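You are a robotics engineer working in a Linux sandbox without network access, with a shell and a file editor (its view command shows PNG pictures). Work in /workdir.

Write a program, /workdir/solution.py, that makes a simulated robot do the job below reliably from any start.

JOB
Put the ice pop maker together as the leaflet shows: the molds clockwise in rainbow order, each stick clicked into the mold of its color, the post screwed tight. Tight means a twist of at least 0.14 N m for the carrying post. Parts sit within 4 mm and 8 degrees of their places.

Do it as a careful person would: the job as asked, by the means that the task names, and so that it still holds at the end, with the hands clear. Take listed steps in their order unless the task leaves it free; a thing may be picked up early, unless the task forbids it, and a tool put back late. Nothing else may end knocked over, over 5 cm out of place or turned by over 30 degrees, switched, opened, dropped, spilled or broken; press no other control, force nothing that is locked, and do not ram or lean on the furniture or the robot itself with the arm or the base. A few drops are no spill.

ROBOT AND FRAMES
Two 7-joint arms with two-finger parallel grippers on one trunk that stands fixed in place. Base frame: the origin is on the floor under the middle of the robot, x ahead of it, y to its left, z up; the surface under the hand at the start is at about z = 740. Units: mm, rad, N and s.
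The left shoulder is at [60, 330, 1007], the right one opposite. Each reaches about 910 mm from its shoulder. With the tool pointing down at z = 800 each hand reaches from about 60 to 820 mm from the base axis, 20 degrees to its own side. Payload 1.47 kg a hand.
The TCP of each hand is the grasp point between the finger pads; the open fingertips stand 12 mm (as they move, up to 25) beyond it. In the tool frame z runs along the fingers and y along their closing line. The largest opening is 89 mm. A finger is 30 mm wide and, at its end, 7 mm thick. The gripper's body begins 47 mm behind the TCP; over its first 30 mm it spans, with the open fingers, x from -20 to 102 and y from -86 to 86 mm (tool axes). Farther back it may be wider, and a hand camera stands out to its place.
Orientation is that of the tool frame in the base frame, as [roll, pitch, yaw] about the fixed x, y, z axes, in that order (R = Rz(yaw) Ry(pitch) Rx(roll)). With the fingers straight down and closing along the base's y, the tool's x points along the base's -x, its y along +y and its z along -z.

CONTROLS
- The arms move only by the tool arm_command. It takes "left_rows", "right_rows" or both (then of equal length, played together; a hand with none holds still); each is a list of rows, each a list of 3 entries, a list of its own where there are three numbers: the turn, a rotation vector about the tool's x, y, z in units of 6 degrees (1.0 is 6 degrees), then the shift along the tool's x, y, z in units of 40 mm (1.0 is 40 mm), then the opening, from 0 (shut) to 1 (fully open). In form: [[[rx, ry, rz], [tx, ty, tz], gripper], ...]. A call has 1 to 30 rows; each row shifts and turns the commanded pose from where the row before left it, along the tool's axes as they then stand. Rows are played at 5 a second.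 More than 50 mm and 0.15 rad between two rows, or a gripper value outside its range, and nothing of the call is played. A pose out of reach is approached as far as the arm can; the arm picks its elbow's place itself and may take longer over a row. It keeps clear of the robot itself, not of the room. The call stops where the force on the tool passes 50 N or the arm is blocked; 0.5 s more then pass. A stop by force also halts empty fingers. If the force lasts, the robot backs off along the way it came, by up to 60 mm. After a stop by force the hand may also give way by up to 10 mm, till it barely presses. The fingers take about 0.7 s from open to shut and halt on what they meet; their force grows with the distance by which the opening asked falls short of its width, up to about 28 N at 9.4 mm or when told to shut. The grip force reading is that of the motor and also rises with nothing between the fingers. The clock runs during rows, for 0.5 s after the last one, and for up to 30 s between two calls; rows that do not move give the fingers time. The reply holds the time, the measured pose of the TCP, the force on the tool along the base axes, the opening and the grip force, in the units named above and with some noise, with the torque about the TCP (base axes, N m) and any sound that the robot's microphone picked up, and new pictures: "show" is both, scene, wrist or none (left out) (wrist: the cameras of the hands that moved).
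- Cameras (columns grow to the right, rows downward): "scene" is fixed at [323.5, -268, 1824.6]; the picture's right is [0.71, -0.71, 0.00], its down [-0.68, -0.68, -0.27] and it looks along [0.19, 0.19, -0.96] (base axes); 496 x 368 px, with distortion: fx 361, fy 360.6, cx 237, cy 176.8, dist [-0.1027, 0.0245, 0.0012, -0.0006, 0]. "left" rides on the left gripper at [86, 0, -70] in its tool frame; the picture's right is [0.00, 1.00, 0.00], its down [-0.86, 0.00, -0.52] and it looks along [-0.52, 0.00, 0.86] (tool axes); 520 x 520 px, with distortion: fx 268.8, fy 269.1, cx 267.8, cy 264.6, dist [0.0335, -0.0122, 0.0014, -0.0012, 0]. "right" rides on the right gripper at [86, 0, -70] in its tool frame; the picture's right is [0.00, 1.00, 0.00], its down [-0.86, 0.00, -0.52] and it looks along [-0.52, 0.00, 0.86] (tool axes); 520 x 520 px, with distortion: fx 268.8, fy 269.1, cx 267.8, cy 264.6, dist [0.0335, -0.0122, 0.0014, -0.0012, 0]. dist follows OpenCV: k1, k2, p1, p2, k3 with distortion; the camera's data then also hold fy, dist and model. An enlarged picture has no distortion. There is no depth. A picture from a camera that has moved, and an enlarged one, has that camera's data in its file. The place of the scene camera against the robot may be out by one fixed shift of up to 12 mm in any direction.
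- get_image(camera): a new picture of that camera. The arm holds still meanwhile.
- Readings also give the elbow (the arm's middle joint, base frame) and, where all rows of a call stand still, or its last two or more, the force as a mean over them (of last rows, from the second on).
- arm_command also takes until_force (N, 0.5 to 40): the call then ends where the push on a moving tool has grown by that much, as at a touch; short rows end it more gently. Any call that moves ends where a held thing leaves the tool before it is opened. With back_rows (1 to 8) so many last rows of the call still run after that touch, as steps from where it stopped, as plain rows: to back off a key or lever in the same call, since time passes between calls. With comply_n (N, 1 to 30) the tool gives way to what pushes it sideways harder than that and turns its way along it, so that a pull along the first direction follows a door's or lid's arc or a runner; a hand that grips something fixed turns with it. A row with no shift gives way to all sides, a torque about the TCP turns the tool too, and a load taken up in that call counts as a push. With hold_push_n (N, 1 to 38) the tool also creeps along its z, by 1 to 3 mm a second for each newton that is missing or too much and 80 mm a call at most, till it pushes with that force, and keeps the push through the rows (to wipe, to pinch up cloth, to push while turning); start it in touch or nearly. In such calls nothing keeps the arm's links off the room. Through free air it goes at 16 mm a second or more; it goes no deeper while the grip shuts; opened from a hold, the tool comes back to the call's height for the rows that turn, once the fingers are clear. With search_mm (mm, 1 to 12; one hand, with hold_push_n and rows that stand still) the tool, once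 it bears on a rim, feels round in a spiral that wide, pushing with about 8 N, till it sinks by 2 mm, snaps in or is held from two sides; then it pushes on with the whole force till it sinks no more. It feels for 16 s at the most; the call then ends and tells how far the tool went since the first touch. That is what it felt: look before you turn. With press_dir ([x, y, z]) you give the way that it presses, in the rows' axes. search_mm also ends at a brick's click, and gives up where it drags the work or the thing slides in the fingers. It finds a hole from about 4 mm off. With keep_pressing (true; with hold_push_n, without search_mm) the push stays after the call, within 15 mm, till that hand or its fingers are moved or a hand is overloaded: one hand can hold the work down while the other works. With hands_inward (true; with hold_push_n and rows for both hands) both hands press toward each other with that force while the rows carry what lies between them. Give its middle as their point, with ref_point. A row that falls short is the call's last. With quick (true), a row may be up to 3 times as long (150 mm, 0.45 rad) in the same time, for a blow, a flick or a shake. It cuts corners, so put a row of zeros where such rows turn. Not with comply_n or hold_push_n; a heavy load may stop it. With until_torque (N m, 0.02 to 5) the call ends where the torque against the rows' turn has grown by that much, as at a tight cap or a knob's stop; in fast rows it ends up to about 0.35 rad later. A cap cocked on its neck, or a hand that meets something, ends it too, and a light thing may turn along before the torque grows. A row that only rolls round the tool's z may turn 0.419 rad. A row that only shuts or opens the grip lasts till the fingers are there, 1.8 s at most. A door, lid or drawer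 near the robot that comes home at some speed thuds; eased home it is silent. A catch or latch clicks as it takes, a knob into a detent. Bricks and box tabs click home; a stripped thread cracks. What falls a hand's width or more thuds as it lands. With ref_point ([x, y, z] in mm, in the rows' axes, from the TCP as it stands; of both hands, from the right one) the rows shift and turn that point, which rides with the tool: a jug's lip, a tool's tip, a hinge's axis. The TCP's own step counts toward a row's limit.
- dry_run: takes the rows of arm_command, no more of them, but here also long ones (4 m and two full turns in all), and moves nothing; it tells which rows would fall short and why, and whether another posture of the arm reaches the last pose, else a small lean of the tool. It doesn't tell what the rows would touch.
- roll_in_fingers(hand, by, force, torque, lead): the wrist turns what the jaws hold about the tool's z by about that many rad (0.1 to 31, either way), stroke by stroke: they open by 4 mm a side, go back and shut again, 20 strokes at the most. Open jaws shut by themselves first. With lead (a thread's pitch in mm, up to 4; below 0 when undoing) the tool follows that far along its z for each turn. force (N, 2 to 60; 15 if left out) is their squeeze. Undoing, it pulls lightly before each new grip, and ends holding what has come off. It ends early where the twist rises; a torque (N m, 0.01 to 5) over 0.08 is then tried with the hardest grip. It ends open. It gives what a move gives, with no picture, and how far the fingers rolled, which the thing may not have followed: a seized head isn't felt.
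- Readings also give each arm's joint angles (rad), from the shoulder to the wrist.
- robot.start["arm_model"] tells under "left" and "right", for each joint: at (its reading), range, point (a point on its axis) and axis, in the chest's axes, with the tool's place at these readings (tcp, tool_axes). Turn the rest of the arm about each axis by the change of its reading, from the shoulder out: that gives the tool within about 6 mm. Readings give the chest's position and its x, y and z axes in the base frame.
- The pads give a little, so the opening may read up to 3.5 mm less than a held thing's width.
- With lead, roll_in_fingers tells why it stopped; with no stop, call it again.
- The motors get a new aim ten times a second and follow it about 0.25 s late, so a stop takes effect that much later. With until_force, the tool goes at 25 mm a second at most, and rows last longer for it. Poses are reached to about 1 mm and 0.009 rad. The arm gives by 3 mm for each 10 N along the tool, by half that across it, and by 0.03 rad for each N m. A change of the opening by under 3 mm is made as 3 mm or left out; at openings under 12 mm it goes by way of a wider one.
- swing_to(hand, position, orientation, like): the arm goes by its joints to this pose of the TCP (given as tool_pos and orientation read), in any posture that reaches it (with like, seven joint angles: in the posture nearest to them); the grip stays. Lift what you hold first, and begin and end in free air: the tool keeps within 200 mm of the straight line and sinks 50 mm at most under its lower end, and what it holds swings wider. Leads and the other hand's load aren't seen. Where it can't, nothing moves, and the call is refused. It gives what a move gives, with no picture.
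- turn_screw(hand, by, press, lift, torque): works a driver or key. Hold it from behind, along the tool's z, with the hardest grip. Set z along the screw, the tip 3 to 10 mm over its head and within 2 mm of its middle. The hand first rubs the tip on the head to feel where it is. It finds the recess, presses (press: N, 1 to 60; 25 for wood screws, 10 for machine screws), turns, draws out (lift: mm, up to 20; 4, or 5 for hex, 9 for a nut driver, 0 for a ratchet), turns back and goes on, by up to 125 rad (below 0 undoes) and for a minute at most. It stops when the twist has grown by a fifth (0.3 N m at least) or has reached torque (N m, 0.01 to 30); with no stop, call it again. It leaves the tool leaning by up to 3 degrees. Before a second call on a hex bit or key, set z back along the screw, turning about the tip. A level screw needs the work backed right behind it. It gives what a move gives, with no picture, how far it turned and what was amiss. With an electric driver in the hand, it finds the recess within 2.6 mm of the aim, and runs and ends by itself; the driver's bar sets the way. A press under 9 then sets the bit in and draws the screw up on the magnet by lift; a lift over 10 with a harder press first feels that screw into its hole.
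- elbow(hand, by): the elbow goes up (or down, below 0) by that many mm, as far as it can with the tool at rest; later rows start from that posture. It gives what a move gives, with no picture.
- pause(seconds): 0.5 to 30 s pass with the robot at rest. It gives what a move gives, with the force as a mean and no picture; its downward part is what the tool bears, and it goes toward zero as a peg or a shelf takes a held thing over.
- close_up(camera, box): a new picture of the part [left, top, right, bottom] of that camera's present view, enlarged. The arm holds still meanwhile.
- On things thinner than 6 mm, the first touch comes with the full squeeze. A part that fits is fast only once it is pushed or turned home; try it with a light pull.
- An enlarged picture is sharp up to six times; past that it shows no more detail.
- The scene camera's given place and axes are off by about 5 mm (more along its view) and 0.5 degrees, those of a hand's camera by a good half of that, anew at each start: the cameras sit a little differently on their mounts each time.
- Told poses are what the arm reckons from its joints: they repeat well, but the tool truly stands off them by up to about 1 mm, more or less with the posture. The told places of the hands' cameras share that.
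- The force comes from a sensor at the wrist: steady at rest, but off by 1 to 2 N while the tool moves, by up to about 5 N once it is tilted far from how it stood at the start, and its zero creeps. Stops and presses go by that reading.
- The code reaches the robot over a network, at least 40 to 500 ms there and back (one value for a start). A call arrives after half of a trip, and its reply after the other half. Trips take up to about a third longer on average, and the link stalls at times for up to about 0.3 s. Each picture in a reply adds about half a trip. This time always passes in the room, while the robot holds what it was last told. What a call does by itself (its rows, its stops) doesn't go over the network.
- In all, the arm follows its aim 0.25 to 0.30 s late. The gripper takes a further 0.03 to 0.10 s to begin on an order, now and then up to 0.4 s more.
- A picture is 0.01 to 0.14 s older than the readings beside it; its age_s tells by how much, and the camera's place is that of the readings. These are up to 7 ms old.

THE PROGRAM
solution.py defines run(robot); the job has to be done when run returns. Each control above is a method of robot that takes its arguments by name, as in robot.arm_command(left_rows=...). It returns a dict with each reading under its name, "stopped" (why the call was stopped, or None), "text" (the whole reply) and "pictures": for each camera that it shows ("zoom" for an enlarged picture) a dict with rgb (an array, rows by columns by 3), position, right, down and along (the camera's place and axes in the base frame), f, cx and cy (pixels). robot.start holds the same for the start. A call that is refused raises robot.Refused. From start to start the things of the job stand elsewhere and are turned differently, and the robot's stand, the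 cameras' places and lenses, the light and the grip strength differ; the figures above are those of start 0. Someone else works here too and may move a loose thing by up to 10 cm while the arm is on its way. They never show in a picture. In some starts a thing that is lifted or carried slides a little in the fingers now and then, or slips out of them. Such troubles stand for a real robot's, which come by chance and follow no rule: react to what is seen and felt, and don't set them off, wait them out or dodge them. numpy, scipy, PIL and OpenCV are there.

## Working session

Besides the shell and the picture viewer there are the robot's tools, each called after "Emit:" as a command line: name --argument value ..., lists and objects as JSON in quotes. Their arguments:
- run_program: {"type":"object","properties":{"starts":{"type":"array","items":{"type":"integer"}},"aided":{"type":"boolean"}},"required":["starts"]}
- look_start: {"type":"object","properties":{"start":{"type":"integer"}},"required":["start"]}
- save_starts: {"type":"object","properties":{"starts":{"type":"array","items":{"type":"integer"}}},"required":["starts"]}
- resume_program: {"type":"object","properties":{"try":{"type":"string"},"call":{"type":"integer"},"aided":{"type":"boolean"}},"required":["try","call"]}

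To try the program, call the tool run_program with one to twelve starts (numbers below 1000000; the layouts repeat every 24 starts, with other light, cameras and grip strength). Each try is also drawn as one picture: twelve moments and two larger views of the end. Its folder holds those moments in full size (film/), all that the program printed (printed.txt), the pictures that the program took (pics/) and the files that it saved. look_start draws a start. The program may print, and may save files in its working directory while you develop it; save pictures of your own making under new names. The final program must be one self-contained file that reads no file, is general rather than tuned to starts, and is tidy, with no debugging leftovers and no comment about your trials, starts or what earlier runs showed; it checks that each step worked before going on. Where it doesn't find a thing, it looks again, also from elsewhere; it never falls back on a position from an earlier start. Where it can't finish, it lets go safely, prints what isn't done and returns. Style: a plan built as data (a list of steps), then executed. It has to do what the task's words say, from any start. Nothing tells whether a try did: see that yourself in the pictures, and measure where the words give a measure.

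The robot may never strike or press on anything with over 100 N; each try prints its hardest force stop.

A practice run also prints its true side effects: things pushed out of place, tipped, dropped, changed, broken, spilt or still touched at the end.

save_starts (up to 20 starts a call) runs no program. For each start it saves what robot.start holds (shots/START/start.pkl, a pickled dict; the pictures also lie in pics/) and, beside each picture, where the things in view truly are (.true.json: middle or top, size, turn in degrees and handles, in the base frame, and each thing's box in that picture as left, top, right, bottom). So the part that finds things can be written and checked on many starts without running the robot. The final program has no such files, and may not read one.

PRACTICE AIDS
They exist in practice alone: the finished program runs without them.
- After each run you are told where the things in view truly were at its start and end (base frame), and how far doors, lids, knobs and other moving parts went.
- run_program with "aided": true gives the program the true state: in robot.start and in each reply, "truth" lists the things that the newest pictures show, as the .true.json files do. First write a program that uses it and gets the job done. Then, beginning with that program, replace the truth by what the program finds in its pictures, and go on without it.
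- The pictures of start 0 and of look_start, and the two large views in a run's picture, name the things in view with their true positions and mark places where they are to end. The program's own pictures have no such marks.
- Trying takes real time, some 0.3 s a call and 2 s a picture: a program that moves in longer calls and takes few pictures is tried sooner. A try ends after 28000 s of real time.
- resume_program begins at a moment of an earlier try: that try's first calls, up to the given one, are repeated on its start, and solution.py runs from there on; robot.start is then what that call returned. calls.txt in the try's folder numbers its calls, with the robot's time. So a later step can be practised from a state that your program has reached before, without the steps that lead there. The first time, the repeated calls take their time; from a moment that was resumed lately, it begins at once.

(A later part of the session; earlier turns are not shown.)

```bash
cd /workdir; cat dev/src/20_shapes.py dev/src/30_vision.py
```

```text
# ---------------------------------------------------------------- the shapes of the things

def rounded(a, b, r, z):
    """The outline of a rounded rectangle with half sizes a and b, at height z."""
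    angles = (np.arange(4)[:, None] + np.linspace(0, 1, 4)).ravel() * np.pi / 2
    signs = np.repeat([(1, 1), (-1, 1), (-1, -1), (1, -1)], 4, axis=0)
    xy = signs * (a - r, b - r) + r * np.column_stack([np.cos(angles), np.sin(angles)])
    return np.column_stack([xy, np.full(len(xy), z)])


def circle(r, z, count=20):
    angles = np.arange(count) * 2 * np.pi / count
    return np.column_stack([r * np.cos(angles), r * np.sin(angles), np.full(count, z)])


def tongue(root, width, thick, z0, z1, r):
    """A flat bar from z0 to a rounded end at z1; widths are half sizes."""
    side = [(root, z0)] + [(width - r + r * np.cos(a), z1 - np.sign(z1 - z0) * r * (1 - np.sin(a)))
                           for a in np.linspace(0, np.pi / 2, 4)]
    return np.array([(i * x, j * thick, z) for x, z in side for i in (1, -1) for j in (1, -1)])


def around(a, b, z0, z1):
    return Boxes.spanning((-a, a, -b, b, z0, z1))


class Shape:
    """solids: convex bodies that make the outline; rims: (ring, +1 if brighter inside, else -1);
    boxes: the room it takes; screens: its own parts that may hide its edges; rests: the ways it can lie;
    sinks: how many of its solids are hidden when it stands in a slot of the rack."""

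    def __init__(self, solids, boxes, rims=(), screens=Boxes(), rests=(), sinks=0):
        self.solids = [np.vstack(rings) for rings in solids]
        self.points = np.vstack(self.solids)
        self.boxes, self.rims, self.screens, self.sinks = boxes, rims, screens, sinks
        self.rests = [turn('x', np.radians(tilt)) @ turn('z', np.radians(spin)) for tilt, spin in rests]
        self.middle = (self.points.min(0) + self.points.max(0)) / 2
        self.span = 2 * np.linalg.norm(self.points - self.middle, axis=1).max()


POCKETS = [turn('z', -k * 2 * np.pi / 5) @ shift(y=59) for k in range(5)]
POCKET_FLOOR, POCKET_TOP, BOSS_TOP, STUD_TOP = 8.0, 34.0, 20.0, 32.0
STICK_IN_MOLD = shift(z=34.5)
POCKET_BOXES = sum((around(25.2, 16.2, POCKET_FLOOR, POCKET_TOP).at(p) for p in POCKETS), Boxes())
STAND = Shape([[circle(87, 2, 72), circle(87, POCKET_FLOOR, 72)]],
              disc(87, 0, POCKET_FLOOR, 6) + POCKET_BOXES + around(11, 11, POCKET_FLOOR, STUD_TOP),
              rims=[(placed(p, rounded(a, b, r, POCKET_TOP - 0.3)), sign) for p in POCKETS
                    for a, b, r, sign in ((25.25, 16.25, 7, 1), (22.7, 13.7, 5.6, -1))],
              screens=POCKET_BOXES.grown(-1))
MOLD = Shape([[rounded(23, 14, 6.5, 40), rounded(20, 10.7, 5.5, -38), rounded(18.5, 9.2, 4, -40)]],
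             around(23, 14, 10, 40) + around(22, 13, -15, 10) + around(21, 11.8, -40, -15),
             rims=[(rounded(20.8, 11.8, 4.5, 40), -1)],
             rests=((0, 0), (180, 0), (87.6, 0), (87.8, 90)))
STICK = Shape([[tongue(7, 7, 1.5, 0, -49.5, 6)], [rounded(19.2, 9.8, 3, -0.5), rounded(19.2, 9.8, 3, 5.5)],
               [rounded(25, 16, 8, 5.5), rounded(25.6, 16.6, 8.5, 13)], [tongue(8, 10.4, 4.7, 5.5, 49.5, 8)]],
              around(7, 1.5, -49.5, 0) + around(19.2, 9.8, -0.5, 5.5) + around(25.5, 12, 5.5, 13)
              + around(21, 16.5, 5.5, 13) + around(10, 5, 13, 49),
              rests=((90, 0), (110, 0), (70, 0), (45, 0), (0, 0), (90, 90), (120, 90), (60, 90)), sinks=2)
POST = Shape([[circle(10.7, -74), circle(10.7, -59), circle(7, -45)], [circle(6.9, -45), circle(6.9, 50)],
              [circle(8, 50), circle(15.8, 54), circle(15.8, 69.5), circle(12.5, 74)]],
             disc(10.5, -74, -52, 2) + around(7, 7, -52, 52) + disc(16, 52, 74, 3),
             rests=((86, 0),))
TROUGHS = around(104, 15.7, 9, 69).at(shift(y=50)) + around(104, 15.7, 9, 69).at(shift(y=-50))
PLATE = [rounded(120, 100, 10, 2), rounded(120, 100, 10, 9)]
BOARD = Shape([PLATE], around(120, 100, 0, 9))
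RACK = Shape([PLATE], around(120, 100, 0, 9) + TROUGHS, screens=TROUGHS.grown(-1),
             rims=[(rounded(100, 11.6, 0.5, 69) + (0, y, 0), -1) for y in (50, -50)])
LEAFLET = Shape([[np.array([(x, y, z) for x, z in ((0, 1), (1, 0), (142, 265), (143, 264)) for y in (-210, 210)])]],
                Boxes([turn('y', 0.492) @ shift(40, 0, 150)], [(40, 210, 150)]) + Boxes.spanning((0, 195, -210, 210, 0, 4)))


# ---------------------------------------------------------------- seeing

TINTS = {'red': (8, 24, 0.6), 'orange': (61, 13, 0.72), 'yellow': (85, 11, 0.62),
         'green': (126, 24, 0.42), 'blue': (216, 24, 0.4)}
WOOD_TINT = np.array([0.19, 0.31, -0.25])


def step_up(x, width):
    return np.clip(0.5 + x / width, 0, 1)


class Eye:
    """What is known of one hand camera: how it sits on its mount, and what white looks like to it."""

    def __init__(self):
        self.mount = np.eye(4)
        self.white = None


class View:
    """One picture without distortion, with the robot's own parts that may be in the way."""

    def __init__(self, picture, eye, blind):
        self.eye, self.blind = eye, blind
        self.f, self.centre = picture['f'], np.array([picture['cx'], picture['cy']])
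        self.told = frame(picture['along'], picture['right'], picture['position'])
        rgb = np.asarray(picture['rgb'])
        if 'dist' in picture:
            K = np.array([[self.f, 0, self.centre[0]], [0, picture['fy'], self.centre[1]], [0, 0, 1]])
            ideal = np.array([K[0], [0, self.f, self.centre[1]], K[2]])
            grid = cv2.initUndistortRectifyMap(K, np.array(picture['dist']), None, ideal, rgb.shape[1::-1], cv2.CV_32FC1)
            rgb = cv2.remap(rgb, *grid, cv2.INTER_LINEAR, borderMode=cv2.BORDER_REPLICATE)
        self.size = np.array(rgb.shape[1::-1])
        self.smooth = cv2.GaussianBlur(rgb.astype(np.float32), (0, 0), 0.9) + 4
        logs = np.log(self.smooth)
        self.tint = np.dstack([logs[..., 0] - logs[..., 1], logs[..., 1] - logs[..., 2], logs.mean(2)])
        self.cues = {}
        if eye.white is None:
            eye.white = self.wood() - WOOD_TINT

    def wood(self):
        """The middle tint of all that is about as brown as wood."""
        tints = self.tint[::4, ::4].reshape(-1, 3)
        return np.median(tints[(np.abs(tints[:, :2] - (0.25, 0.42)) < (0.15, 0.22)).all(1)], axis=0)

    @property
    def pose(self):
        return self.told @ self.eye.mount

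    def project(self, points):
        T = self.pose
        seen = (points - T[:3, 3]) @ T[:3, :3]
        depth = np.maximum(seen[..., 2], 1)
        return self.centre + self.f * seen[..., :2] / depth[..., None], depth

    def ground(self, pixels, z):
        """Where the rays through the pixels meet the level z."""
        T = self.pose
        rays = np.insert((np.asarray(pixels) - self.centre) / self.f, 2, 1, axis=-1) @ T[:3, :3].T
        return T[:3, 3] + rays * ((z - T[2, 3]) / np.minimum(rays[..., 2:], -0.05))

    def shows(self, points, screens=Boxes()):
        pixels, depth = self.project(points)
        inside = (pixels > 2).all(1) & (pixels < self.size - 3).all(1) & (depth > 20)
        return inside & ~(self.blind + screens).hide(self.pose[:3, 3], points)

    def cue(self, name):
        """How much each pixel looks like the named colour or stuff, from 0 to 1."""
        if name not in self.cues:
            u, v, light = np.moveaxis(self.tint - self.eye.white.astype(np.float32), 2, 0)
            strength = np.hypot(u, v)
            if name in TINTS:
                hue, spread, least = TINTS[name]
                off = np.abs((np.degrees(np.arctan2(v, u)) - hue + 180) % 360 - 180)
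                if name == 'orange':
                    least = least - 0.2 * np.clip(light + 0.5, -0.6, 0.4)
                like = step_up(spread - off, 6) * step_up(strength - least, 0.2)
            elif name == 'wood':
                like = step_up(u + v - 0.28, 0.15) * step_up(0.8 - strength, 0.1) * step_up(0.15 - np.abs(u - 0.55 * v), 0.1)
            elif name == 'board':
                like = step_up(-0.07 - u - v, 0.08) * step_up(0.38 - strength, 0.1) * step_up(0.2 - np.abs(u - v), 0.1)
            elif name == 'white':
                like = step_up(0.17 - strength, 0.12) * step_up(u + v + 0.08, 0.08) * step_up(light + 0.7, 0.3)
            else:
                like = step_up(0.2 - strength, 0.2) * step_up(-0.62 - light, 0.6)
            self.cues[name] = like.astype(np.float32)
        return self.cues[name]


def sample(image, pixels):
    pixels = np.asarray(pixels, np.float32)
    return cv2.remap(image, pixels[..., 0], pixels[..., 1], cv2.INTER_LINEAR, borderMode=cv2.BORDER_REPLICATE)


def hull_of(pixels):
    return cv2.convexHull(pixels.astype(np.float32), returnPoints=False)[:, 0]


def outline(view, shape, T, screens):
    """The shape's edges that the view should show: points, outward normals in the picture, and rim signs."""
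    eye = view.pose[:3, 3]
    facing = T[:3, 2] @ unit(eye - T[:3, 3]) > 0.3
    hulls, rows = [], []
    for body, sign in [(solid, 0) for solid in shape.solids] + list(shape.rims if facing else ()):
        points = placed(T, body)
        pixels, depth = view.project(points)
        order = hull_of(pixels)
        points, pixels = points[order], pixels[order]
        sides = np.roll(pixels, -1, 0) - pixels
        lengths = np.linalg.norm(sides, axis=1) + 1e-6
        normals = sides[:, ::-1] * (1, -1) / lengths[:, None]
        ends = np.cumsum(lengths)
        along = np.arange(0, ends[-1], max(3.0, shape.span / 50 * view.f / depth.mean(), ends[-1] / 300))
        k = np.minimum(np.searchsorted(ends, along, 'right'), len(ends) - 1)
        share = (1 - (ends[k] - along) / lengths[k])[:, None]
        rows.append((points[k] + share * (np.roll(points, -1, 0) - points)[k], normals[k], np.full(len(k), sign)))
        if not sign:
            hulls.append((normals, (normals * pixels).sum(1)))
    points, normals, signs = (np.concatenate(column) for column in zip(*rows))
    keep = view.shows(points, screens + shape.screens.at(T))
    beyond = view.project(points)[0] + 2 * normals
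    for sides, offsets in hulls:
        keep &= (signs != 0) | (beyond @ sides.T > offsets).any(1)
    return points[keep], normals[keep], signs[keep]


def edges(view, shape, cue, T, screens, reach):
    """Seeks the real edges within `reach` mm of the outline.

    Gives the outline's points, the way in which each may be off, by how much, and how clear the edge is."""
    points, normals, signs = outline(view, shape, T, screens)
    if not len(points):
        return points, points, signs, signs
    pixels, depth = view.project(points)
    scale = view.f / depth
    radius = max(2.0, min(reach * scale.mean(), 60.0))
    steps = np.arange(-np.ceil(radius) - 3, np.ceil(radius) + 3.5)
    grid = pixels[:, None] + normals[:, None] * steps[:, None]
    like, rgb = sample(view.cue(cue), grid), sample(view.smooth, grid)
    change, level = rgb[:, 2:-4] - rgb[:, 4:-2], rgb[:, 3:-3].mean(2)
    shade = change.mean(2)
    slope = np.where(signs[:, None] == 0, np.linalg.norm(change - 0.6 * shade[..., None], axis=2) * 1.3,
                     np.maximum(signs[:, None] * shade, 0))
    drop = np.maximum(like[:, :-6] + like[:, 1:-5] - like[:, 5:-1] - like[:, 6:], 0) / 2
    clear = np.where(signs[:, None] == 0, drop, 1) * slope / (slope + 0.08 * level)
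    peak = np.where(signs[:, None] == 0, np.minimum(drop / 0.4, 1), 1) * slope
    steps, rows = steps[3:-3], np.arange(len(points))
    k = np.clip((peak * np.exp(-0.5 * (steps / radius) ** 2)).argmax(1), 1, len(steps) - 2)
    a, b, c = peak[rows, k - 1], peak[rows, k], peak[rows, k + 1]
    off = steps[k] + np.clip(0.5 * (a - c) / np.minimum(a - 2 * b + c, -1e-6), -1, 1)
    ways = np.column_stack([normals, -((pixels - view.centre) * normals).sum(1) / view.f]) @ view.pose[:3, :3].T
    return points, ways, off / scale, np.minimum(clear[rows, k] / 0.4, 1)


def motion(delta):
    return pose(Rot.from_rotvec(delta[3:]).as_matrix(), delta[:3])


def leverage(points, ways, F):
    """How a small shift and turn in the axes of F moves the points along their ways."""
    return np.hstack([ways @ F[:3, :3], np.cross(points - F[:3, 3], ways) @ F[:3, :3]])


FREE = (20, 20, 20, 0.6, 0.6, 0.6)
ON_TABLE = (30, 30, 1.0, 0.002, 0.002, 0.5)
RESTING = (15, 15, 6, 0.001, 0.001, 0.3)


def refine(views, shape, cue, T, screens, reaches, leeway=FREE, axes=None, eye=None):
    """Moves the pose till the outline lies on the pictures' edges, within the leeway along the given axes.

    With an eye, the camera's place on its mount is adjusted too."""
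    F = T if axes is None else axes
    stiffness = 3 / np.square(np.r_[leeway, (4, 4, 4, 0.008, 0.008, 0.008) if eye else ()])
    state, start = np.zeros(len(stiffness)), T
    if eye:
        state[6:] = np.r_[eye.mount[:3, 3], Rot.from_matrix(eye.mount[:3, :3]).as_rotvec()]
    for reach in reaches:
        rows = []
        for view in views:
            points, ways, off, clear = edges(view, shape, cue, T, screens, reach)
            J = leverage(points, ways, pose(F[:3, :3], F[:3, 3] + F[:3, :3] @ state[:3]))
            rows.append((np.hstack([J, -leverage(points, ways, view.pose)]) if eye else J, off, clear))
        J, off, clear = (np.concatenate(column) for column in zip(*rows))
        step = np.zeros(len(state))
        for _ in range(4):
            weights = clear / (1 + ((off - J @ step) / max(0.4, reach / 4)) ** 2)
            step = np.linalg.solve(J.T * weights @ J + np.diag(stiffness), J.T @ (weights * off) - stiffness * state)
        state += step
        T = F @ motion(state[:6]) @ inv(F) @ start
        if eye:
            eye.mount = motion(state[6:])
    return T


def support(views, shape, cue, T, screens, slack=1.0):
    """The share of the outline that lies on real edges; a thing that is mostly hidden gets less."""
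    hits = total = 0
    for view in views:
        _, _, off, clear = edges(view, shape, cue, T, screens, 2 * slack)
        pixel = view.project(T[:3, 3])[1] / view.f
        hits += (clear * np.exp(-0.5 * (off / np.hypot(slack, 0.6 * pixel)) ** 2)).sum()
        total += len(off)
    return hits / (total + 12)


def silhouette(view, solids, T, corner, zoom, size):
    mask = np.zeros((size, size), np.uint8)
    for solid in solids:
        pixels = (view.project(placed(T, solid))[0] - corner) * zoom
        cv2.fillConvexPoly(mask, np.round(pixels[hull_of(pixels)] * 8).astype(np.int32), 1, shift=3)
    return mask


def resting(shape, turned, floor):
    """The pose over the origin with this turn in which the shape just touches the floor."""
    return shift(z=floor - placed(turned, shape.points)[:, 2].min()) @ turned


def guesses(view, shape, cue, blob, screens, count):
    """The resting poses that best cover a blob of the picture, as (overlap, pose)."""
    rows, columns = np.nonzero(blob)
    middle, size = np.array([columns.mean(), rows.mean()]), 64
    zoom = size / (1.5 * shape.span * view.f / view.project(view.ground(middle, TABLE_Z + 30))[1])
    corner = middle - size / 2 / zoom
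    cells = corner + np.stack(np.meshgrid(np.arange(size), np.arange(size)), 2) / zoom
    wanted, found = sample(blob * view.cue(cue), cells), []
    for rest, sunk in [(rest, 0) for rest in shape.rests] + [(np.eye(4), shape.sinks)] * (shape.sinks > 0):
        height = resting(shape, rest, TABLE_Z + 6)[2, 3]
        level = max(height, TABLE_Z + 72 * (sunk > 0))
        known = view.shows(view.ground(cells.reshape(-1, 2), level), screens).reshape(size, size)
        for yaw in np.arange(0, 2 * np.pi, np.pi / 12)[:12 if abs(rest[2, 2]) > 0.99 else None]:
            T = shift(*view.ground(middle, height + 7 * (sunk > 0))) @ turn('z', yaw) @ rest
            moments = cv2.moments(silhouette(view, shape.solids[sunk:], T, corner, zoom, size), True)
            seen = corner + np.array([moments['m10'], moments['m01']]) / max(moments['m00'], 1) / zoom
            T[:3, 3] = view.ground(2 * middle - seen, T[2, 3])
            mask = silhouette(view, shape.solids[sunk:], T, corner, zoom, size)
            found.append(((mask * wanted).sum() / (np.maximum(mask * known, wanted).sum() + 1), T))
    return sorted(found, key=lambda guess: -guess[0])[:count]


def blobs(view, cue, screens, near, within):
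    """Patches of the cue's colour that have about the size of a part."""
    mask = cv2.morphologyEx((view.cue(cue) > 0.5).astype(np.uint8), cv2.MORPH_OPEN, np.ones((3, 3), np.uint8))
    mask[rows, columns] = view.shows(view.ground(np.column_stack([columns, rows]), TABLE_Z + 12), screens)
    count, labels, stats, middles = cv2.connectedComponentsWithStats(mask)
    for k in range(1, count):
        spot = view.ground(middles[k], TABLE_Z + 25)
        area = stats[k, cv2.CC_STAT_AREA] * (view.project(spot)[1] / view.f) ** 2
        if 400 < area < 14000 and np.linalg.norm((spot - near)[:2]) < within:
            yield labels == k


def laid_flat(shape, T):
    """The nearest pose in which the shape rests on a level surface, if one is near."""
    ups = np.array([(rest @ turn('z', spin))[2, :3] for rest in shape.rests for spin in (0, np.pi)]) @ T[:3, :3].T
    up = ups[ups[:, 2].argmax()]
    return [pose(Rot.from_rotvec(np.cross(up, UP)).as_matrix() @ T[:3, :3], T[:3, 3])] if up[2] > 0.96 else []


def settle(views, shape, cue, starts, screens, reaches):
    """Fits a loose part; a pose that rests flat counts a little more. Gives the best (support, pose)."""
    found = []
    for T in starts:
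        T = refine(views, shape, cue, T, screens, reaches)
        found.append((support(views, shape, cue, T, screens), T))
        for flat in laid_flat(shape, T):
            flat = refine(views, shape, cue, flat, screens, (4, 3, 2, 2), RESTING, pose(t=flat[:3, 3]))
            found.append((support(views, shape, cue, flat, screens) + 0.04, flat))
    found = [(score, T) for score, T in found if -6 < placed(T, shape.points)[:, 2].min() - TABLE_Z < 95]
    return max(found + [(0.0, None)], key=lambda fit: fit[0])


def lookalikes(T):
    """The pose itself, and the poses end for end and on the other side."""
    level = frame(T[:3, 2], UP + (0.01, 0, 0), T[:3, 3])
    return [T, level @ turn('x', np.pi) @ inv(level) @ T, T @ turn('z', np.pi / 2)]


def search(views, shape, cue, screens, backdrop, near, within):
    """Seeks a mold or stick within a distance of a place. Gives the best (support, pose), or (0, None)."""
    seeds = [guess for view in views for blob in blobs(view, cue, backdrop, near, within)
             for guess in guesses(view, shape, cue, blob, screens, 4)]
    tried, rough = [], []
    for overlap, T in sorted(seeds, key=lambda seed: -seed[0]):
        if overlap > 0.25 and len(tried) < 12 and all(gap > 8 or angle > 0.2 for gap, angle in (apart(T, U) for U in tried)):
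            tried.append(T)
            T = refine(views, shape, cue, T, screens, (14, 10, 6, 4), (20, 20, 10, 0.004, 0.004, 0.3), pose(t=T[:3, 3]))
            rough.append((support(views, shape, cue, T, screens, 2.5), T))
    rough = [T for _, T in sorted(rough, key=lambda fit: -fit[0])[:3]]
    return settle(views, shape, cue, rough + lookalikes(rough[0])[1:] if rough else [], screens, (8, 6, 4, 3, 2))


CELL = 4.0
MAP_X, MAP_Y = np.arange(200, 1100, CELL), np.arange(-800, 800, CELL)
MAP = np.stack(np.meshgrid(MAP_X, MAP_Y, indexing='ij'), 2)


def top_view(views, cue, z, screens=Boxes()):
    """A map of the cue at level z, as a mean over the views, and where any of them sees."""
    points = np.insert(MAP, 2, z, axis=2)
    total, seen = np.zeros((2,) + MAP.shape[:2], np.float32)
    for view in views:
        shown = view.shows(points.reshape(-1, 3), screens).reshape(seen.shape)
        total += shown * sample(view.cue(cue), view.project(points)[0])
        seen += shown
    return total / np.maximum(seen, 1), seen > 0


def stamp(outline_points, yaw, margin):
    """A template of a flat convex outline: +1 inside and -1 in a margin round it, each part scaled to one."""
    reach = int((np.linalg.norm(outline_points[:, :2], axis=1).max() + margin) / CELL) + 1
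    inside = np.zeros((2 * reach + 1,) * 2, np.uint8)
    cells = placed(turn('z', yaw), outline_points)[:, 1::-1] / CELL + reach
    cv2.fillConvexPoly(inside, np.round(cells[hull_of(cells)] * 8).astype(np.int32), 1, shift=3)
    rim = (cv2.distanceTransform(1 - inside, cv2.DIST_L2, 3) <= margin / CELL) & (inside == 0)
    return (inside / inside.sum() - rim / rim.sum()).astype(np.float32)


def best_stamps(cue_map, outline_points, yaws, margin, count):
    """The places and yaws at which a flat outline matches a map best, as poses on the table."""
    scores = np.stack([cv2.filter2D(cue_map, -1, stamp(outline_points, yaw, margin), borderType=cv2.BORDER_CONSTANT)
                       for yaw in yaws])
    best, found = scores.max(0), []
    for _ in range(count):
        i, j = np.unravel_index(best.argmax(), best.shape)
        found.append(shift(*MAP[i, j], TABLE_Z) @ turn('z', yaws[scores[:, i, j].argmax()]))
        best[np.linalg.norm(MAP - MAP[i, j], axis=2) < 50] = -1
    return found


def best_fit(views, shape, cue, starts, screens, reaches, leeway=FREE, slack=1.0):
    """Refines each of the poses and gives the best (support, pose)."""
    poses = [refine(views, shape, cue, T, screens, reaches, leeway) for T in starts]
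    return max(((support(views, shape, cue, T, screens, slack), T) for T in poses), key=lambda found: found[0])


def find_stand(views, screens):
    white, _ = top_view(views, 'white', TABLE_Z + POCKET_FLOOR)
    starts = [T @ turn('z', yaw) for T in best_stamps(white, STAND.points, [0], 16, 2)
              for yaw in np.arange(5) * 2 * np.pi / 25]
    return best_fit(views, STAND, 'white', starts, screens, (10, 7, 4, 2), ON_TABLE, 1.5)


def find_boards(views, screens):
    """Gives the (support, pose) of the rack and of the plain board."""
    blue, _ = top_view(views, 'board', TABLE_Z + 9)
    spots = best_stamps(blue, BOARD.points, np.arange(0, np.pi, np.pi / 30), 20, 1)
    blue[np.abs(placed(inv(spots[0]), np.insert(MAP, 2, 0, axis=2))[..., :2] / (150, 130)).max(2) < 1] = 0
    spots += best_stamps(blue, BOARD.points, np.arange(0, np.pi, np.pi / 30), 20, 1)
    fits = [[best_fit(views, shape, 'board', [T @ turn('z', yaw) for yaw in (0, 0.12, -0.12, np.pi / 2)], screens,
                      (16, 12, 8, 5, 3, 2), ON_TABLE) for shape in (RACK, BOARD)] for T in spots]
    k = int(fits[1][0][0] + fits[0][1][0] > fits[0][0][0] + fits[1][1][0])
    return fits[k][0], fits[1 - k][1]


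def find_post(views, screens, near, within):
    dark, _ = top_view(views, 'dark', TABLE_Z + 18)
    dark[np.linalg.norm(MAP - near[:2], axis=2) > within + 75] = 0
    spots = best_stamps(dark, rounded(9, 72, 4, 0), np.arange(0, np.pi, np.pi / 24), 12, 4)
    starts = [T @ shift(z=18) @ turn('x', tilt) for T in spots for tilt in (1.5, -1.5)]
    return best_fit(views, POST, 'dark', starts, screens, (14, 10, 7, 4, 2))


def find_table(views):
    """The far edge (x) and the right edge (y) of the table's wood; walls stand there."""
    wood, seen = top_view(views, 'wood', TABLE_Z)
    wood = wood > 0.5
    rows, columns = (wood.sum(axis) > 0.15 * seen.sum(axis) + 8 for axis in (1, 0))
    return MAP_X[rows].max(), MAP_Y[columns].min()


def find_leaflet(views, screens, far, right):
    white, _ = top_view(views, 'white', TABLE_Z, screens)
    white[(MAP[..., 0] > far - 20) | (MAP[..., 1] < right + 20)] = 0
    spots = best_stamps(white, rounded(30, 210, 1, 0), np.linspace(-0.4, 0.4, 27), 20, 4)
    return best_fit(views, LEAFLET, 'white', [T @ shift(-30) for T in spots], screens, (30, 20, 12, 6, 3),
                    (60, 60, 1, 0.002, 0.002, 0.3), 2.0)


def find_cloth(views, screens):
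    """Strips that cover the checked cloth, where red and white lie finely mixed."""
    for view in views:
        view.cues['cloth'] = step_up(np.minimum(*(cv2.blur(view.cue(cue), (15, 15)) for cue in ('red', 'white'))) - 0.1, 0.06)
    mixed = (top_view(views, 'cloth', TABLE_Z + 15, screens)[0] > 0.3).astype(np.uint8)
    mixed = cv2.morphologyEx(mixed, cv2.MORPH_CLOSE, np.ones((7, 7), np.uint8))
    cells = MAP[cv2.morphologyEx(mixed, cv2.MORPH_OPEN, np.ones((9, 9), np.uint8)) > 0]
    strips = [cells[cells[:, 0] // 16 == k] for k in np.unique(cells[:, 0] // 16)]
    return Boxes.spanning(*[(s[:, 0].min() - 2, s[:, 0].max() + 2, s[:, 1].min(), s[:, 1].max(), TABLE_Z, TABLE_Z + 30)
                            for s in strips])
```

```bash
cd /workdir; cat dev/src/40_motion.py dev/src/50_finding.py
```

```text
# ---------------------------------------------------------------- moving and looking

class Thing:
    """A thing of the job. Its pose is None while it is not known; its seat is its place in the stand's frame."""

    def __init__(self, name, shape, cue):
        self.name, self.shape, self.cue = name, shape, cue
        self.pose = self.seat = None
        self.seated = False

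    @property
    def boxes(self):
        return self.shape.boxes.at(self.pose)

    @property
    def points(self):
        return placed(self.pose, self.shape.points[::5])


class Hand:
    """An arm's state. While it holds a thing, `grip` is the tool's pose in that thing's frame."""

    def __init__(self, start, name):
        self.name, self.side = name, 1 if name == 'left' else -1
        self.chain, self.eye = Chain(start, name), Eye()
        self.rest = shift(380, self.side * 300, 1060) @ turn('z', self.side * 1.3) @ DOWN
        self.held = self.grip = self.width = self.other = None
        self.opening = FULL_GAP
        self.read(start)

    def read(self, reply):
        def reading(key):
            return np.array(reply[f'{self.name}_{key}'], float)
        self.pose = pose(Rot.from_euler('xyz', reading('orientation')).as_matrix(), reading('tool_pos'))
        self.joints, self.gap = reading('joint angles'), float(reading('finger_gap'))
        self.force, self.torque = reading('force'), reading('wrist_torque')
        if self.held:
            self.held.pose = self.pose @ inv(self.grip)

    def tool_boxes(self):
        """The gripper and its load, in the tool's frame."""
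        return gripper_boxes(self.gap) + (self.held.shape.boxes.at(inv(self.grip)) if self.held else Boxes())

    def arm_boxes(self):
        links = self.chain.links(self.joints)
        return Boxes(links.poses[0], links.halves) + gripper_boxes(self.gap).at(self.pose)


class Bench:
    """The robot at its table: what is known to stand there, and how to move and look among it."""

    def __init__(self, robot):
        self.robot = robot
        self.hands = self.left, self.right = [Hand(robot.start, name) for name in HANDS]
        self.left.other, self.right.other = self.right, self.left
        self.stand, self.post = Thing('stand', STAND, 'white'), Thing('post', POST, 'dark')
        self.molds = [Thing(f'{color} mold', MOLD, color) for color in RAINBOW]
        self.sticks = [Thing(f'{color} stick', STICK, color) for color in RAINBOW]
        self.parts = [self.post] + self.molds + self.sticks
        self.post.seat = shift(z=BOSS_TOP + 74)
        for mold, stick, pocket in zip(self.molds, self.sticks, POCKETS):
            mold.seat = pocket @ shift(z=POCKET_FLOOR + 40)
            stick.seat = mold.seat @ STICK_IN_MOLD
        self.table = Boxes.spanning((270, 1300, -900, 900, TABLE_Z - 100, TABLE_Z))
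        self.walls = Boxes.spanning((270, 1300, -900, 900, TABLE_Z, TABLE_Z + 140), (740, 1300, -900, 900, TABLE_Z, 1010),
                                    (-500, 1300, -900, -480, 0, 2000))
        self.plates, self.troughs, self.leaflet, self.cloth = Boxes(), Boxes(), Boxes(), Boxes()

    def call(self, control, **arguments):
        reply = getattr(self.robot, control)(**arguments)
        for hand in self.hands:
            if f'{hand.name}_tool_pos' in reply:
                hand.read(reply)
        return reply

    def clutter(self, *but):
        """All that stands up from the table, but for the given things."""
        things = [t.boxes for t in [self.stand] + self.parts if t.pose is not None and t not in but]
        return sum(things, self.troughs + self.leaflet)

    def obstacles(self, *but):
        return self.clutter(*but) + self.table + self.plates + self.walls

    def screens(self, thing):
        return self.clutter(thing).grown(-0.5)

    def room(self, hand, q):
        """For postures of an arm, the gap to all round it; the other arm counts as nearer than it is."""
        tool, links = hand.tool_boxes().at(hand.chain.forward(q)[0]), hand.chain.links(q)
        things, arm = self.obstacles(hand.held) + self.cloth, hand.other.arm_boxes()
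        return np.min([tool.gap(things), links.gap(things), tool.gap(arm, 45) - 15, links.gap(arm, 60) - 30], axis=0)

    def ways(self, hand, T, goal):
        """Lists of postures that lead to the goal, the short ones first."""
        def postures(poses):
            q, ok = hand.chain.inverse(np.array(poses))
            return [[posture] for posture in q[ok]] + [[]]
        def raised(P):
            inward = unit((hand.chain.shoulder - P[:3, 3]) * (1, 1, 0))
            return [shift(*(UP * up + inward * back)) @ P for up, back in ((60, 0), (130, 20), (60, 70), (170, 100))]
        firsts = postures(raised(hand.pose) + [hand.pose @ shift(z=-80), hand.rest])
        lasts = postures(raised(T) + [T @ shift(z=-80), shift(z=80) @ hand.rest])
        turned = [[np.r_[q[0][:6], goal[6]]] for q in firsts[:-1]] + [[np.r_[q[0][:6], hand.joints[6]]] for q in lasts[:-1]]
        ways = [[hand.joints] + a + b + [goal] for a in firsts for b in lasts]
        ways += [[hand.joints] + a + b + [goal] for a, b in zip(firsts[:-1], turned)]
        ways += [[hand.joints] + a + b + [goal] for a, b in zip(turned[len(firsts) - 1:], lasts)]
        return sorted(ways, key=lambda way: np.abs(np.diff(way, axis=0)).max(1).sum() + 0.4 * len(way))

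    def is_clear(self, hand, way):
        """Whether a way keeps its distance; near its ends it may be as tight as these are."""
        q = np.vstack([np.linspace(a, b, int(np.abs(b - a) @ (9, 9, 6, 7, 4, 4, 2) * 2) + 2) for a, b in zip(way, way[1:])])
        room, tool = self.room(hand, q), hand.chain.forward(q)[0][:, :3, 3]
        needed = np.min([room[k] - 2 + 0.1 * np.linalg.norm(tool - tool[k], axis=1) for k in (0, -1)], axis=0)
        return (room > np.minimum(needed, 18)).all()

    def swing(self, hand, goal):
        """Goes by the joints to a posture, in stages where the tool would stray or sink."""
        tool = hand.chain.forward(np.linspace(hand.joints, goal, 9))[0]
        path = tool[:, :3, 3]
        stray = np.linalg.norm(path - np.linspace(path[0], path[-1], 9), axis=1).max()
        if stray > 160 or path[:, 2].min() < min(path[0, 2], path[-1, 2]) - 35:
            self.swing(hand, (hand.joints + goal) / 2)
        reply = self.call('swing_to', hand=hand.name, position=path[-1].tolist(), like=goal.tolist(),
                          orientation=Rot.from_matrix(tool[-1, :3, :3]).as_euler('xyz').tolist())
        self.expect_free(hand, reply)

    def expect_free(self, hand, reply):
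        if reply['stopped']:
            raise Trouble(f"the {hand.name} arm was stopped: {reply['stopped']}")

    def travel(self, hand, T):
        """Takes the hand through free air to a pose. Tells whether there was a way."""
        goals, ok = hand.chain.inverse(T)
        for way in self.ways(hand, T, goals[0]) if ok[0] else ():
            if self.is_clear(hand, [hand.joints] + way[1:]):
                try:
                    for q in way[1:]:
                        self.swing(hand, q)
                except self.robot.Refused:
                    continue
                return True
        return False

    def go(self, hand, T):
        if not self.travel(hand, T):
            raise Trouble(f'there is no clear way for the {hand.name} hand')

    def park(self, hand):
        if apart(hand.pose, hand.rest)[0] > 20:
            self.go(hand, hand.rest)

    def glide(self, hand, T, stride=30.0, still=0, **options):
        """Moves the tool in a straight line, by at most `stride` mm a row, with some still rows after it."""
        step = inv(hand.pose) @ T
        distance, angle = apart(hand.pose, T)
        count = int(np.clip(np.ceil(max(distance / stride, angle / 0.1)), 1, 30 - still))
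        spin = Rot.from_matrix(step[:3, :3]).as_rotvec() / count
        rows = [[(spin / np.radians(6)).tolist(), (Rot.from_rotvec(-k * spin).apply(step[:3, 3]) / count / 40).tolist()]
                for k in range(count)]
        return self.play(hand, rows + [[[0, 0, 0], [0, 0, 0]]] * still, **options)

    def play(self, hand, rows, **options):
        rows = [row + [hand.opening / FULL_GAP] for row in rows]
        return self.call('arm_command', **{f'{hand.name}_rows': rows}, **options)

    def set_fingers(self, hand, opening):
        hand.opening = float(np.clip(opening, 0, FULL_GAP))
        return self.play(hand, [[[0, 0, 0], [0, 0, 0]]] * 2)

    def look(self, hand, focus=None):
        """A picture of the hand's camera; with points to focus on, an enlarged one of these."""
        if focus is None:
            picture = self.call('get_image', camera=hand.name)['pictures'][hand.name]
        else:
            lens = self.robot.start['pictures'][hand.name]
            seen = placed(inv(hand.pose @ CAMERA), focus)
            pixels = (lens['cx'], lens['cy']) + lens['f'] * seen[:, :2] / np.maximum(seen[:, 2:], 30)
            full = len(lens['rgb'])
            size = int(np.clip(np.ptp(pixels, axis=0).max() + 40, full / 4, full))
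            corner = np.clip((pixels.min(0) + pixels.max(0) - size) / 2, 0, full - size).astype(int).tolist()
            picture = self.call('close_up', camera=hand.name, box=corner + [c + size for c in corner])['pictures']['zoom']
        return View(picture, hand.eye, own_screens(hand.gap).at(hand.pose) + hand.other.arm_boxes().grown(1.5))

    def go_to_view(self, hand, points, distance, earlier, screens, aims=None, rolled=0.15):
        """Takes the camera to where it adds most to the earlier views of the points.

        New lines of sight count, and so do new rolls of the camera, by the share `rolled`."""
        if not hand.held and hand.gap < FULL_GAP - 15 and self.room(hand, hand.joints)[0] > 25:
            self.set_fingers(hand, FULL_GAP)
        rays = [-UP] + [(turn('z', a) @ turn('y', tilt))[:3, :3] @ -UP for tilt in (0.35, 0.7) for a in np.arange(8) * np.pi / 4]
        spots = [frame(ray, (1, 0, 0), aim - distance * ray) for aim in aims or [points.mean(0)] for ray in rays]
        rolls = np.array([turn('z', a) @ turn('x', -0.12) for a in np.arange(8) * np.pi / 4])
        cameras = (np.array(spots)[:, None] @ rolls).reshape(-1, 4, 4)
        tools = cameras @ inv(CAMERA)
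        q, ok = hand.chain.inverse(tools)
        in_view = np.repeat([~screens.hide(spot[:3, 3], points) for spot in spots], len(rolls), axis=0)[ok]
        cameras, tools, q = cameras[ok], tools[ok], q[ok]
        seen = (points - cameras[:, None, :3, 3]) @ cameras[:, :3, :3]
        in_view &= (np.abs(seen[..., :2]).max(2) < 0.85 * seen[..., 2]) & (np.linalg.norm(seen, axis=2) < 1.45 * distance)
        in_view &= ~own_screens(hand.gap).at(inv(CAMERA)).hide(np.zeros(3), seen.reshape(-1, 3)).reshape(in_view.shape)
        sights = unit(points - cameras[:, None, :3, 3])
        worth = np.full(in_view.shape, 2.0)
        for view in earlier:
            angles = np.linalg.norm(sights - unit(points - view.pose[:3, 3]), axis=2)
            roll = np.linalg.norm(cameras[:, :3, 0] - view.pose[:3, 0], axis=1)[:, None]
            new = (1 - rolled) * np.minimum(angles / 0.7, 1) + rolled * roll / 2
            worth = np.where(view.shows(points, screens), np.minimum(worth, new), worth)
        gain = (worth * in_view).mean(1)
        for k in np.argsort(0.06 * np.abs(q - hand.joints).max(1) - gain / (gain.max() + 1e-6))[:80]:
            if self.room(hand, q[k])[0] > 22 and self.travel(hand, tools[k]):
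                return
        raise Trouble(f'the {hand.name} camera cannot get a view')


# ---------------------------------------------------------------- finding the things

class Finder(Bench):
    """Finds the things and keeps track of them."""

    def __init__(self, robot):
        super().__init__(robot)
        self.overviews = []

    def scan(self, hand, count):
        """Pictures of the hand's half of the table, from other places than before."""
        self.park(hand.other)
        points = np.array([(x, hand.side * y, TABLE_Z + 20) for x in range(390, 920, 65) for y in range(-30, 570, 65)])
        aims = [np.array([x, hand.side * y, TABLE_Z]) for x in (500, 720) for y in (130, 380)]
        for _ in range(count):
            self.go_to_view(hand, points, 400, self.overviews[-8:], self.troughs + self.leaflet, aims)
            self.overviews.append(self.look(hand))
        return self.overviews[-count:]

    def adjust_camera(self, hand):
        """Learns from views of the stand how the camera sits and what white is to it."""
        stand, views = self.stand, []
        self.park(hand.other)
        ring = placed(stand.pose, circle(95, 20, 12))
        for _ in range(4):
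            self.go_to_view(hand, ring, 290, views, Boxes(), rolled=0.7)
            views.append(self.look(hand, ring))
        middle = placed(stand.pose, circle(30, POCKET_FLOOR))
        hand.eye.white = np.mean([np.median(sample(v.tint, v.project(middle)[0][None])[0], 0) for v in views], 0)
        for view in views + self.overviews:
            view.cues.clear()
        screens = self.screens(stand)
        score, T = find_stand(views, screens)
        T = refine(views, STAND, 'white', T, screens, (6, 4, 3, 2, 1.5), ON_TABLE, eye=hand.eye)
        if support(views, STAND, 'white', T, screens) < 0.5:
            hand.eye.mount = np.eye(4)
            raise Trouble('the stand is not seen clearly')
        self.note_stand(max((T @ turn('z', k * 2 * np.pi / 5) for k in range(5)), key=lambda S: S[0, 1]))

    def survey(self):
        """Finds the stand, the furniture and the loose parts."""
        views = []
        for hand in self.hands:
            views += self.scan(hand, 4)
        _, self.stand.pose = find_stand(views, Boxes())
        for hand in self.hands[::-1]:
            self.adjust_camera(hand)
        far, right = find_table(views)
        (_, rack), (_, board) = find_boards(views, Boxes())
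        self.plates, self.troughs = BOARD.boxes.at(rack) + BOARD.boxes.at(board), TROUGHS.at(rack)
        score, leaflet = find_leaflet(views, self.stand.boxes.grown(6), far, right)
        self.leaflet = LEAFLET.boxes.at(leaflet)
        self.cloth = find_cloth(views, self.leaflet)
        self.walls = Boxes.spanning((far, far + 100, -900, 900, 0, 2000), (-500, 1300, right - 100, right, 0, 2000))
        for part in self.parts:
            self.seek(part, views, self.stand.pose[:3, 3], 1000)

    def note_stand(self, T):
        self.stand.pose = T
        for hand in self.hands:
            if hand.held is self.stand:
                hand.grip = inv(T) @ hand.pose
        for part in self.parts:
            if part.seated:
                part.pose = T @ part.seat

    def seek(self, part, views, near, within):
        """Seeks a loose part in the views and notes its pose if it is found."""
        screens = self.screens(part)
        if part is self.post:
            score, T = find_post(views, screens, near, within)
        else:
            mates = [t.boxes for t in self.parts if t.cue == part.cue and t is not part and t.pose is not None]
            score, T = search(views, part.shape, part.cue, screens, sum(mates, self.leaflet + self.cloth.grown(-8)), near, within)
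        if score > 0.3:
            part.pose = T
        return score > 0.3

    def shown(self, thing, view):
        """How well a view bears out the pose that is noted for a thing."""
        return support([view], thing.shape, thing.cue, thing.pose, self.screens(thing), 2.0)

    def notice_changes(self, view):
        """Follows the loose parts that should be in plain sight, but have been moved."""
        for part in self.parts:
            if part.pose is not None and not part.seated and part not in (self.left.held, self.right.held):
                if view.shows(part.points, self.screens(part)).mean() > 0.7 and self.shown(part, view) < 0.2:
                    self.seek(part, [view], part.pose[:3, 3], 140)

    def rediscover(self, part):
        """Seeks a part all over the table, first on the side where it belongs."""
        hand = self.right if part in self.sticks else self.left
        for hand in (hand, hand.other):
            if self.seek(part, self.scan(hand, 3), self.stand.pose[:3, 3], 1000):
                return
        raise Trouble(f'the {part.name} is not to be seen')

    def nearer_hand(self, thing):
        return self.left if thing.pose[1, 3] > 0 else self.right

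    def locate(self, part):
        """Looks at a loose part from near by till two views agree on its pose, and gives these."""
        views = []
        for _ in range(6):
            if part.pose is None:
                self.rediscover(part)
            hand, screens = self.nearer_hand(part), self.screens(part)
            self.park(hand.other)
            self.go_to_view(hand, part.points, 235, views, screens)
            views.append(self.look(hand, placed(shift(*part.pose[:3, 3]), circle(0.7 * part.shape.span, 0, 8))))
            starts = lookalikes(part.pose)[:1 if len(views) == 1 else 2 if part is self.post else 3]
            score, T = settle(views, part.shape, part.cue, starts, screens, (8, 5, 3, 2, 1.5))
            if score > 0.35:
                part.pose = T
                good = [view for view in views if self.shown(part, view) > 0.35]
                if len(good) > 1:
                    return good
            else:
                views = [self.look(hand)]
                if not self.seek(part, views, part.pose[:3, 3], 160):
                    part.pose, views = None, []
        raise Trouble(f'the {part.name} is not seen clearly')

    def follow_stand(self, views):
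        """Fits the stand anew near where it was. Tells whether it is still about there."""
        screens = self.screens(self.stand)
        T = refine(views, STAND, 'white', self.stand.pose, screens, (7, 4, 2, 1.5), (10, 10, 0.1, 0.0005, 0.0005, 0.2))
        there = support(views, STAND, 'white', T, screens) > 0.4
        if there:
            self.note_stand(T)
        return there

    def locate_stand(self, hand):
        """Looks at the stand with an empty hand; if it was moved, finds it and tells its pockets by their molds."""
        views = []
        self.park(hand.other)
        for _ in range(5):
            ring = placed(self.stand.pose, circle(95, 30, 12))
            self.go_to_view(hand, ring, 300, views, self.clutter(self.stand, *self.parts))
            views.append(self.look(hand, ring))
            if self.follow_stand(views):
                return views
            views = [self.look(hand)]
            score, T = find_stand(views, self.troughs + self.leaflet)
            molds = [mold for mold in self.molds if mold.seated]
            def likeness(S):
                return sum(support(views, MOLD, m.cue, S @ m.seat, Boxes(), 4.0) for m in molds) - 0.01 * apart(S, self.stand.pose)[1]
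            if score > 0.25:
                self.note_stand(max((T @ turn('z', k * 2 * np.pi / 5) for k in range(5)), key=likeness))
        raise Trouble('the stand is not seen clearly')

    def measure_grip(self, hand, views):
        """Fits the held part's pose in the fingers, where it may have slid or swung."""
        part, pads = hand.held, hand.pose @ shift(z=tip_reach(hand.width) - 12)
        screens, leeway = self.screens(part), (8, 1, 8, 0.05, 0.25, 0.15)
        for slips in ([np.eye(4)], [shift(x, 0, z) @ turn('y', a) for x, z in ((0, 0), (9, 0), (-9, 0), (0, 9))
                                    for a in (0, 0.2, -0.2, 0.5, -0.5)]):
            poses = [refine(views, part.shape, part.cue, pads @ slip @ inv(pads) @ part.pose, screens, (8, 5, 3, 2, 1.5, 1),
                            leeway, pads) for slip in slips]
            scores = [support(views, part.shape, part.cue, T, screens) for T in poses]
            if max(scores) > 0.55:
                break
        if max(scores) < 0.25:
            raise Trouble(f'the {part.name} is not seen in the {hand.name} hand')
        part.pose = poses[np.argmax(scores)]
        hand.grip = inv(part.pose) @ hand.pose
        return max(scores)

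    def check_seat(self, part, views):
        """Fits a part that was set in. It counts as seated only if it is seen close to its seat."""
        place = self.stand.pose @ part.seat
        leeway = (4, 4, 4, 0.06, 0.06, 0.001 if part is self.post else 0.1)
        T = refine(views, part.shape, part.cue, place, self.screens(part), (6, 4, 2, 1.5), leeway)
        distance, angle = apart(T, place)
        part.seated = bool(support(views, part.shape, part.cue, T, self.screens(part)) > 0.3 and distance < 3.5 and angle < 0.12)
        part.pose = place if part.seated else T
        return part.seated
```

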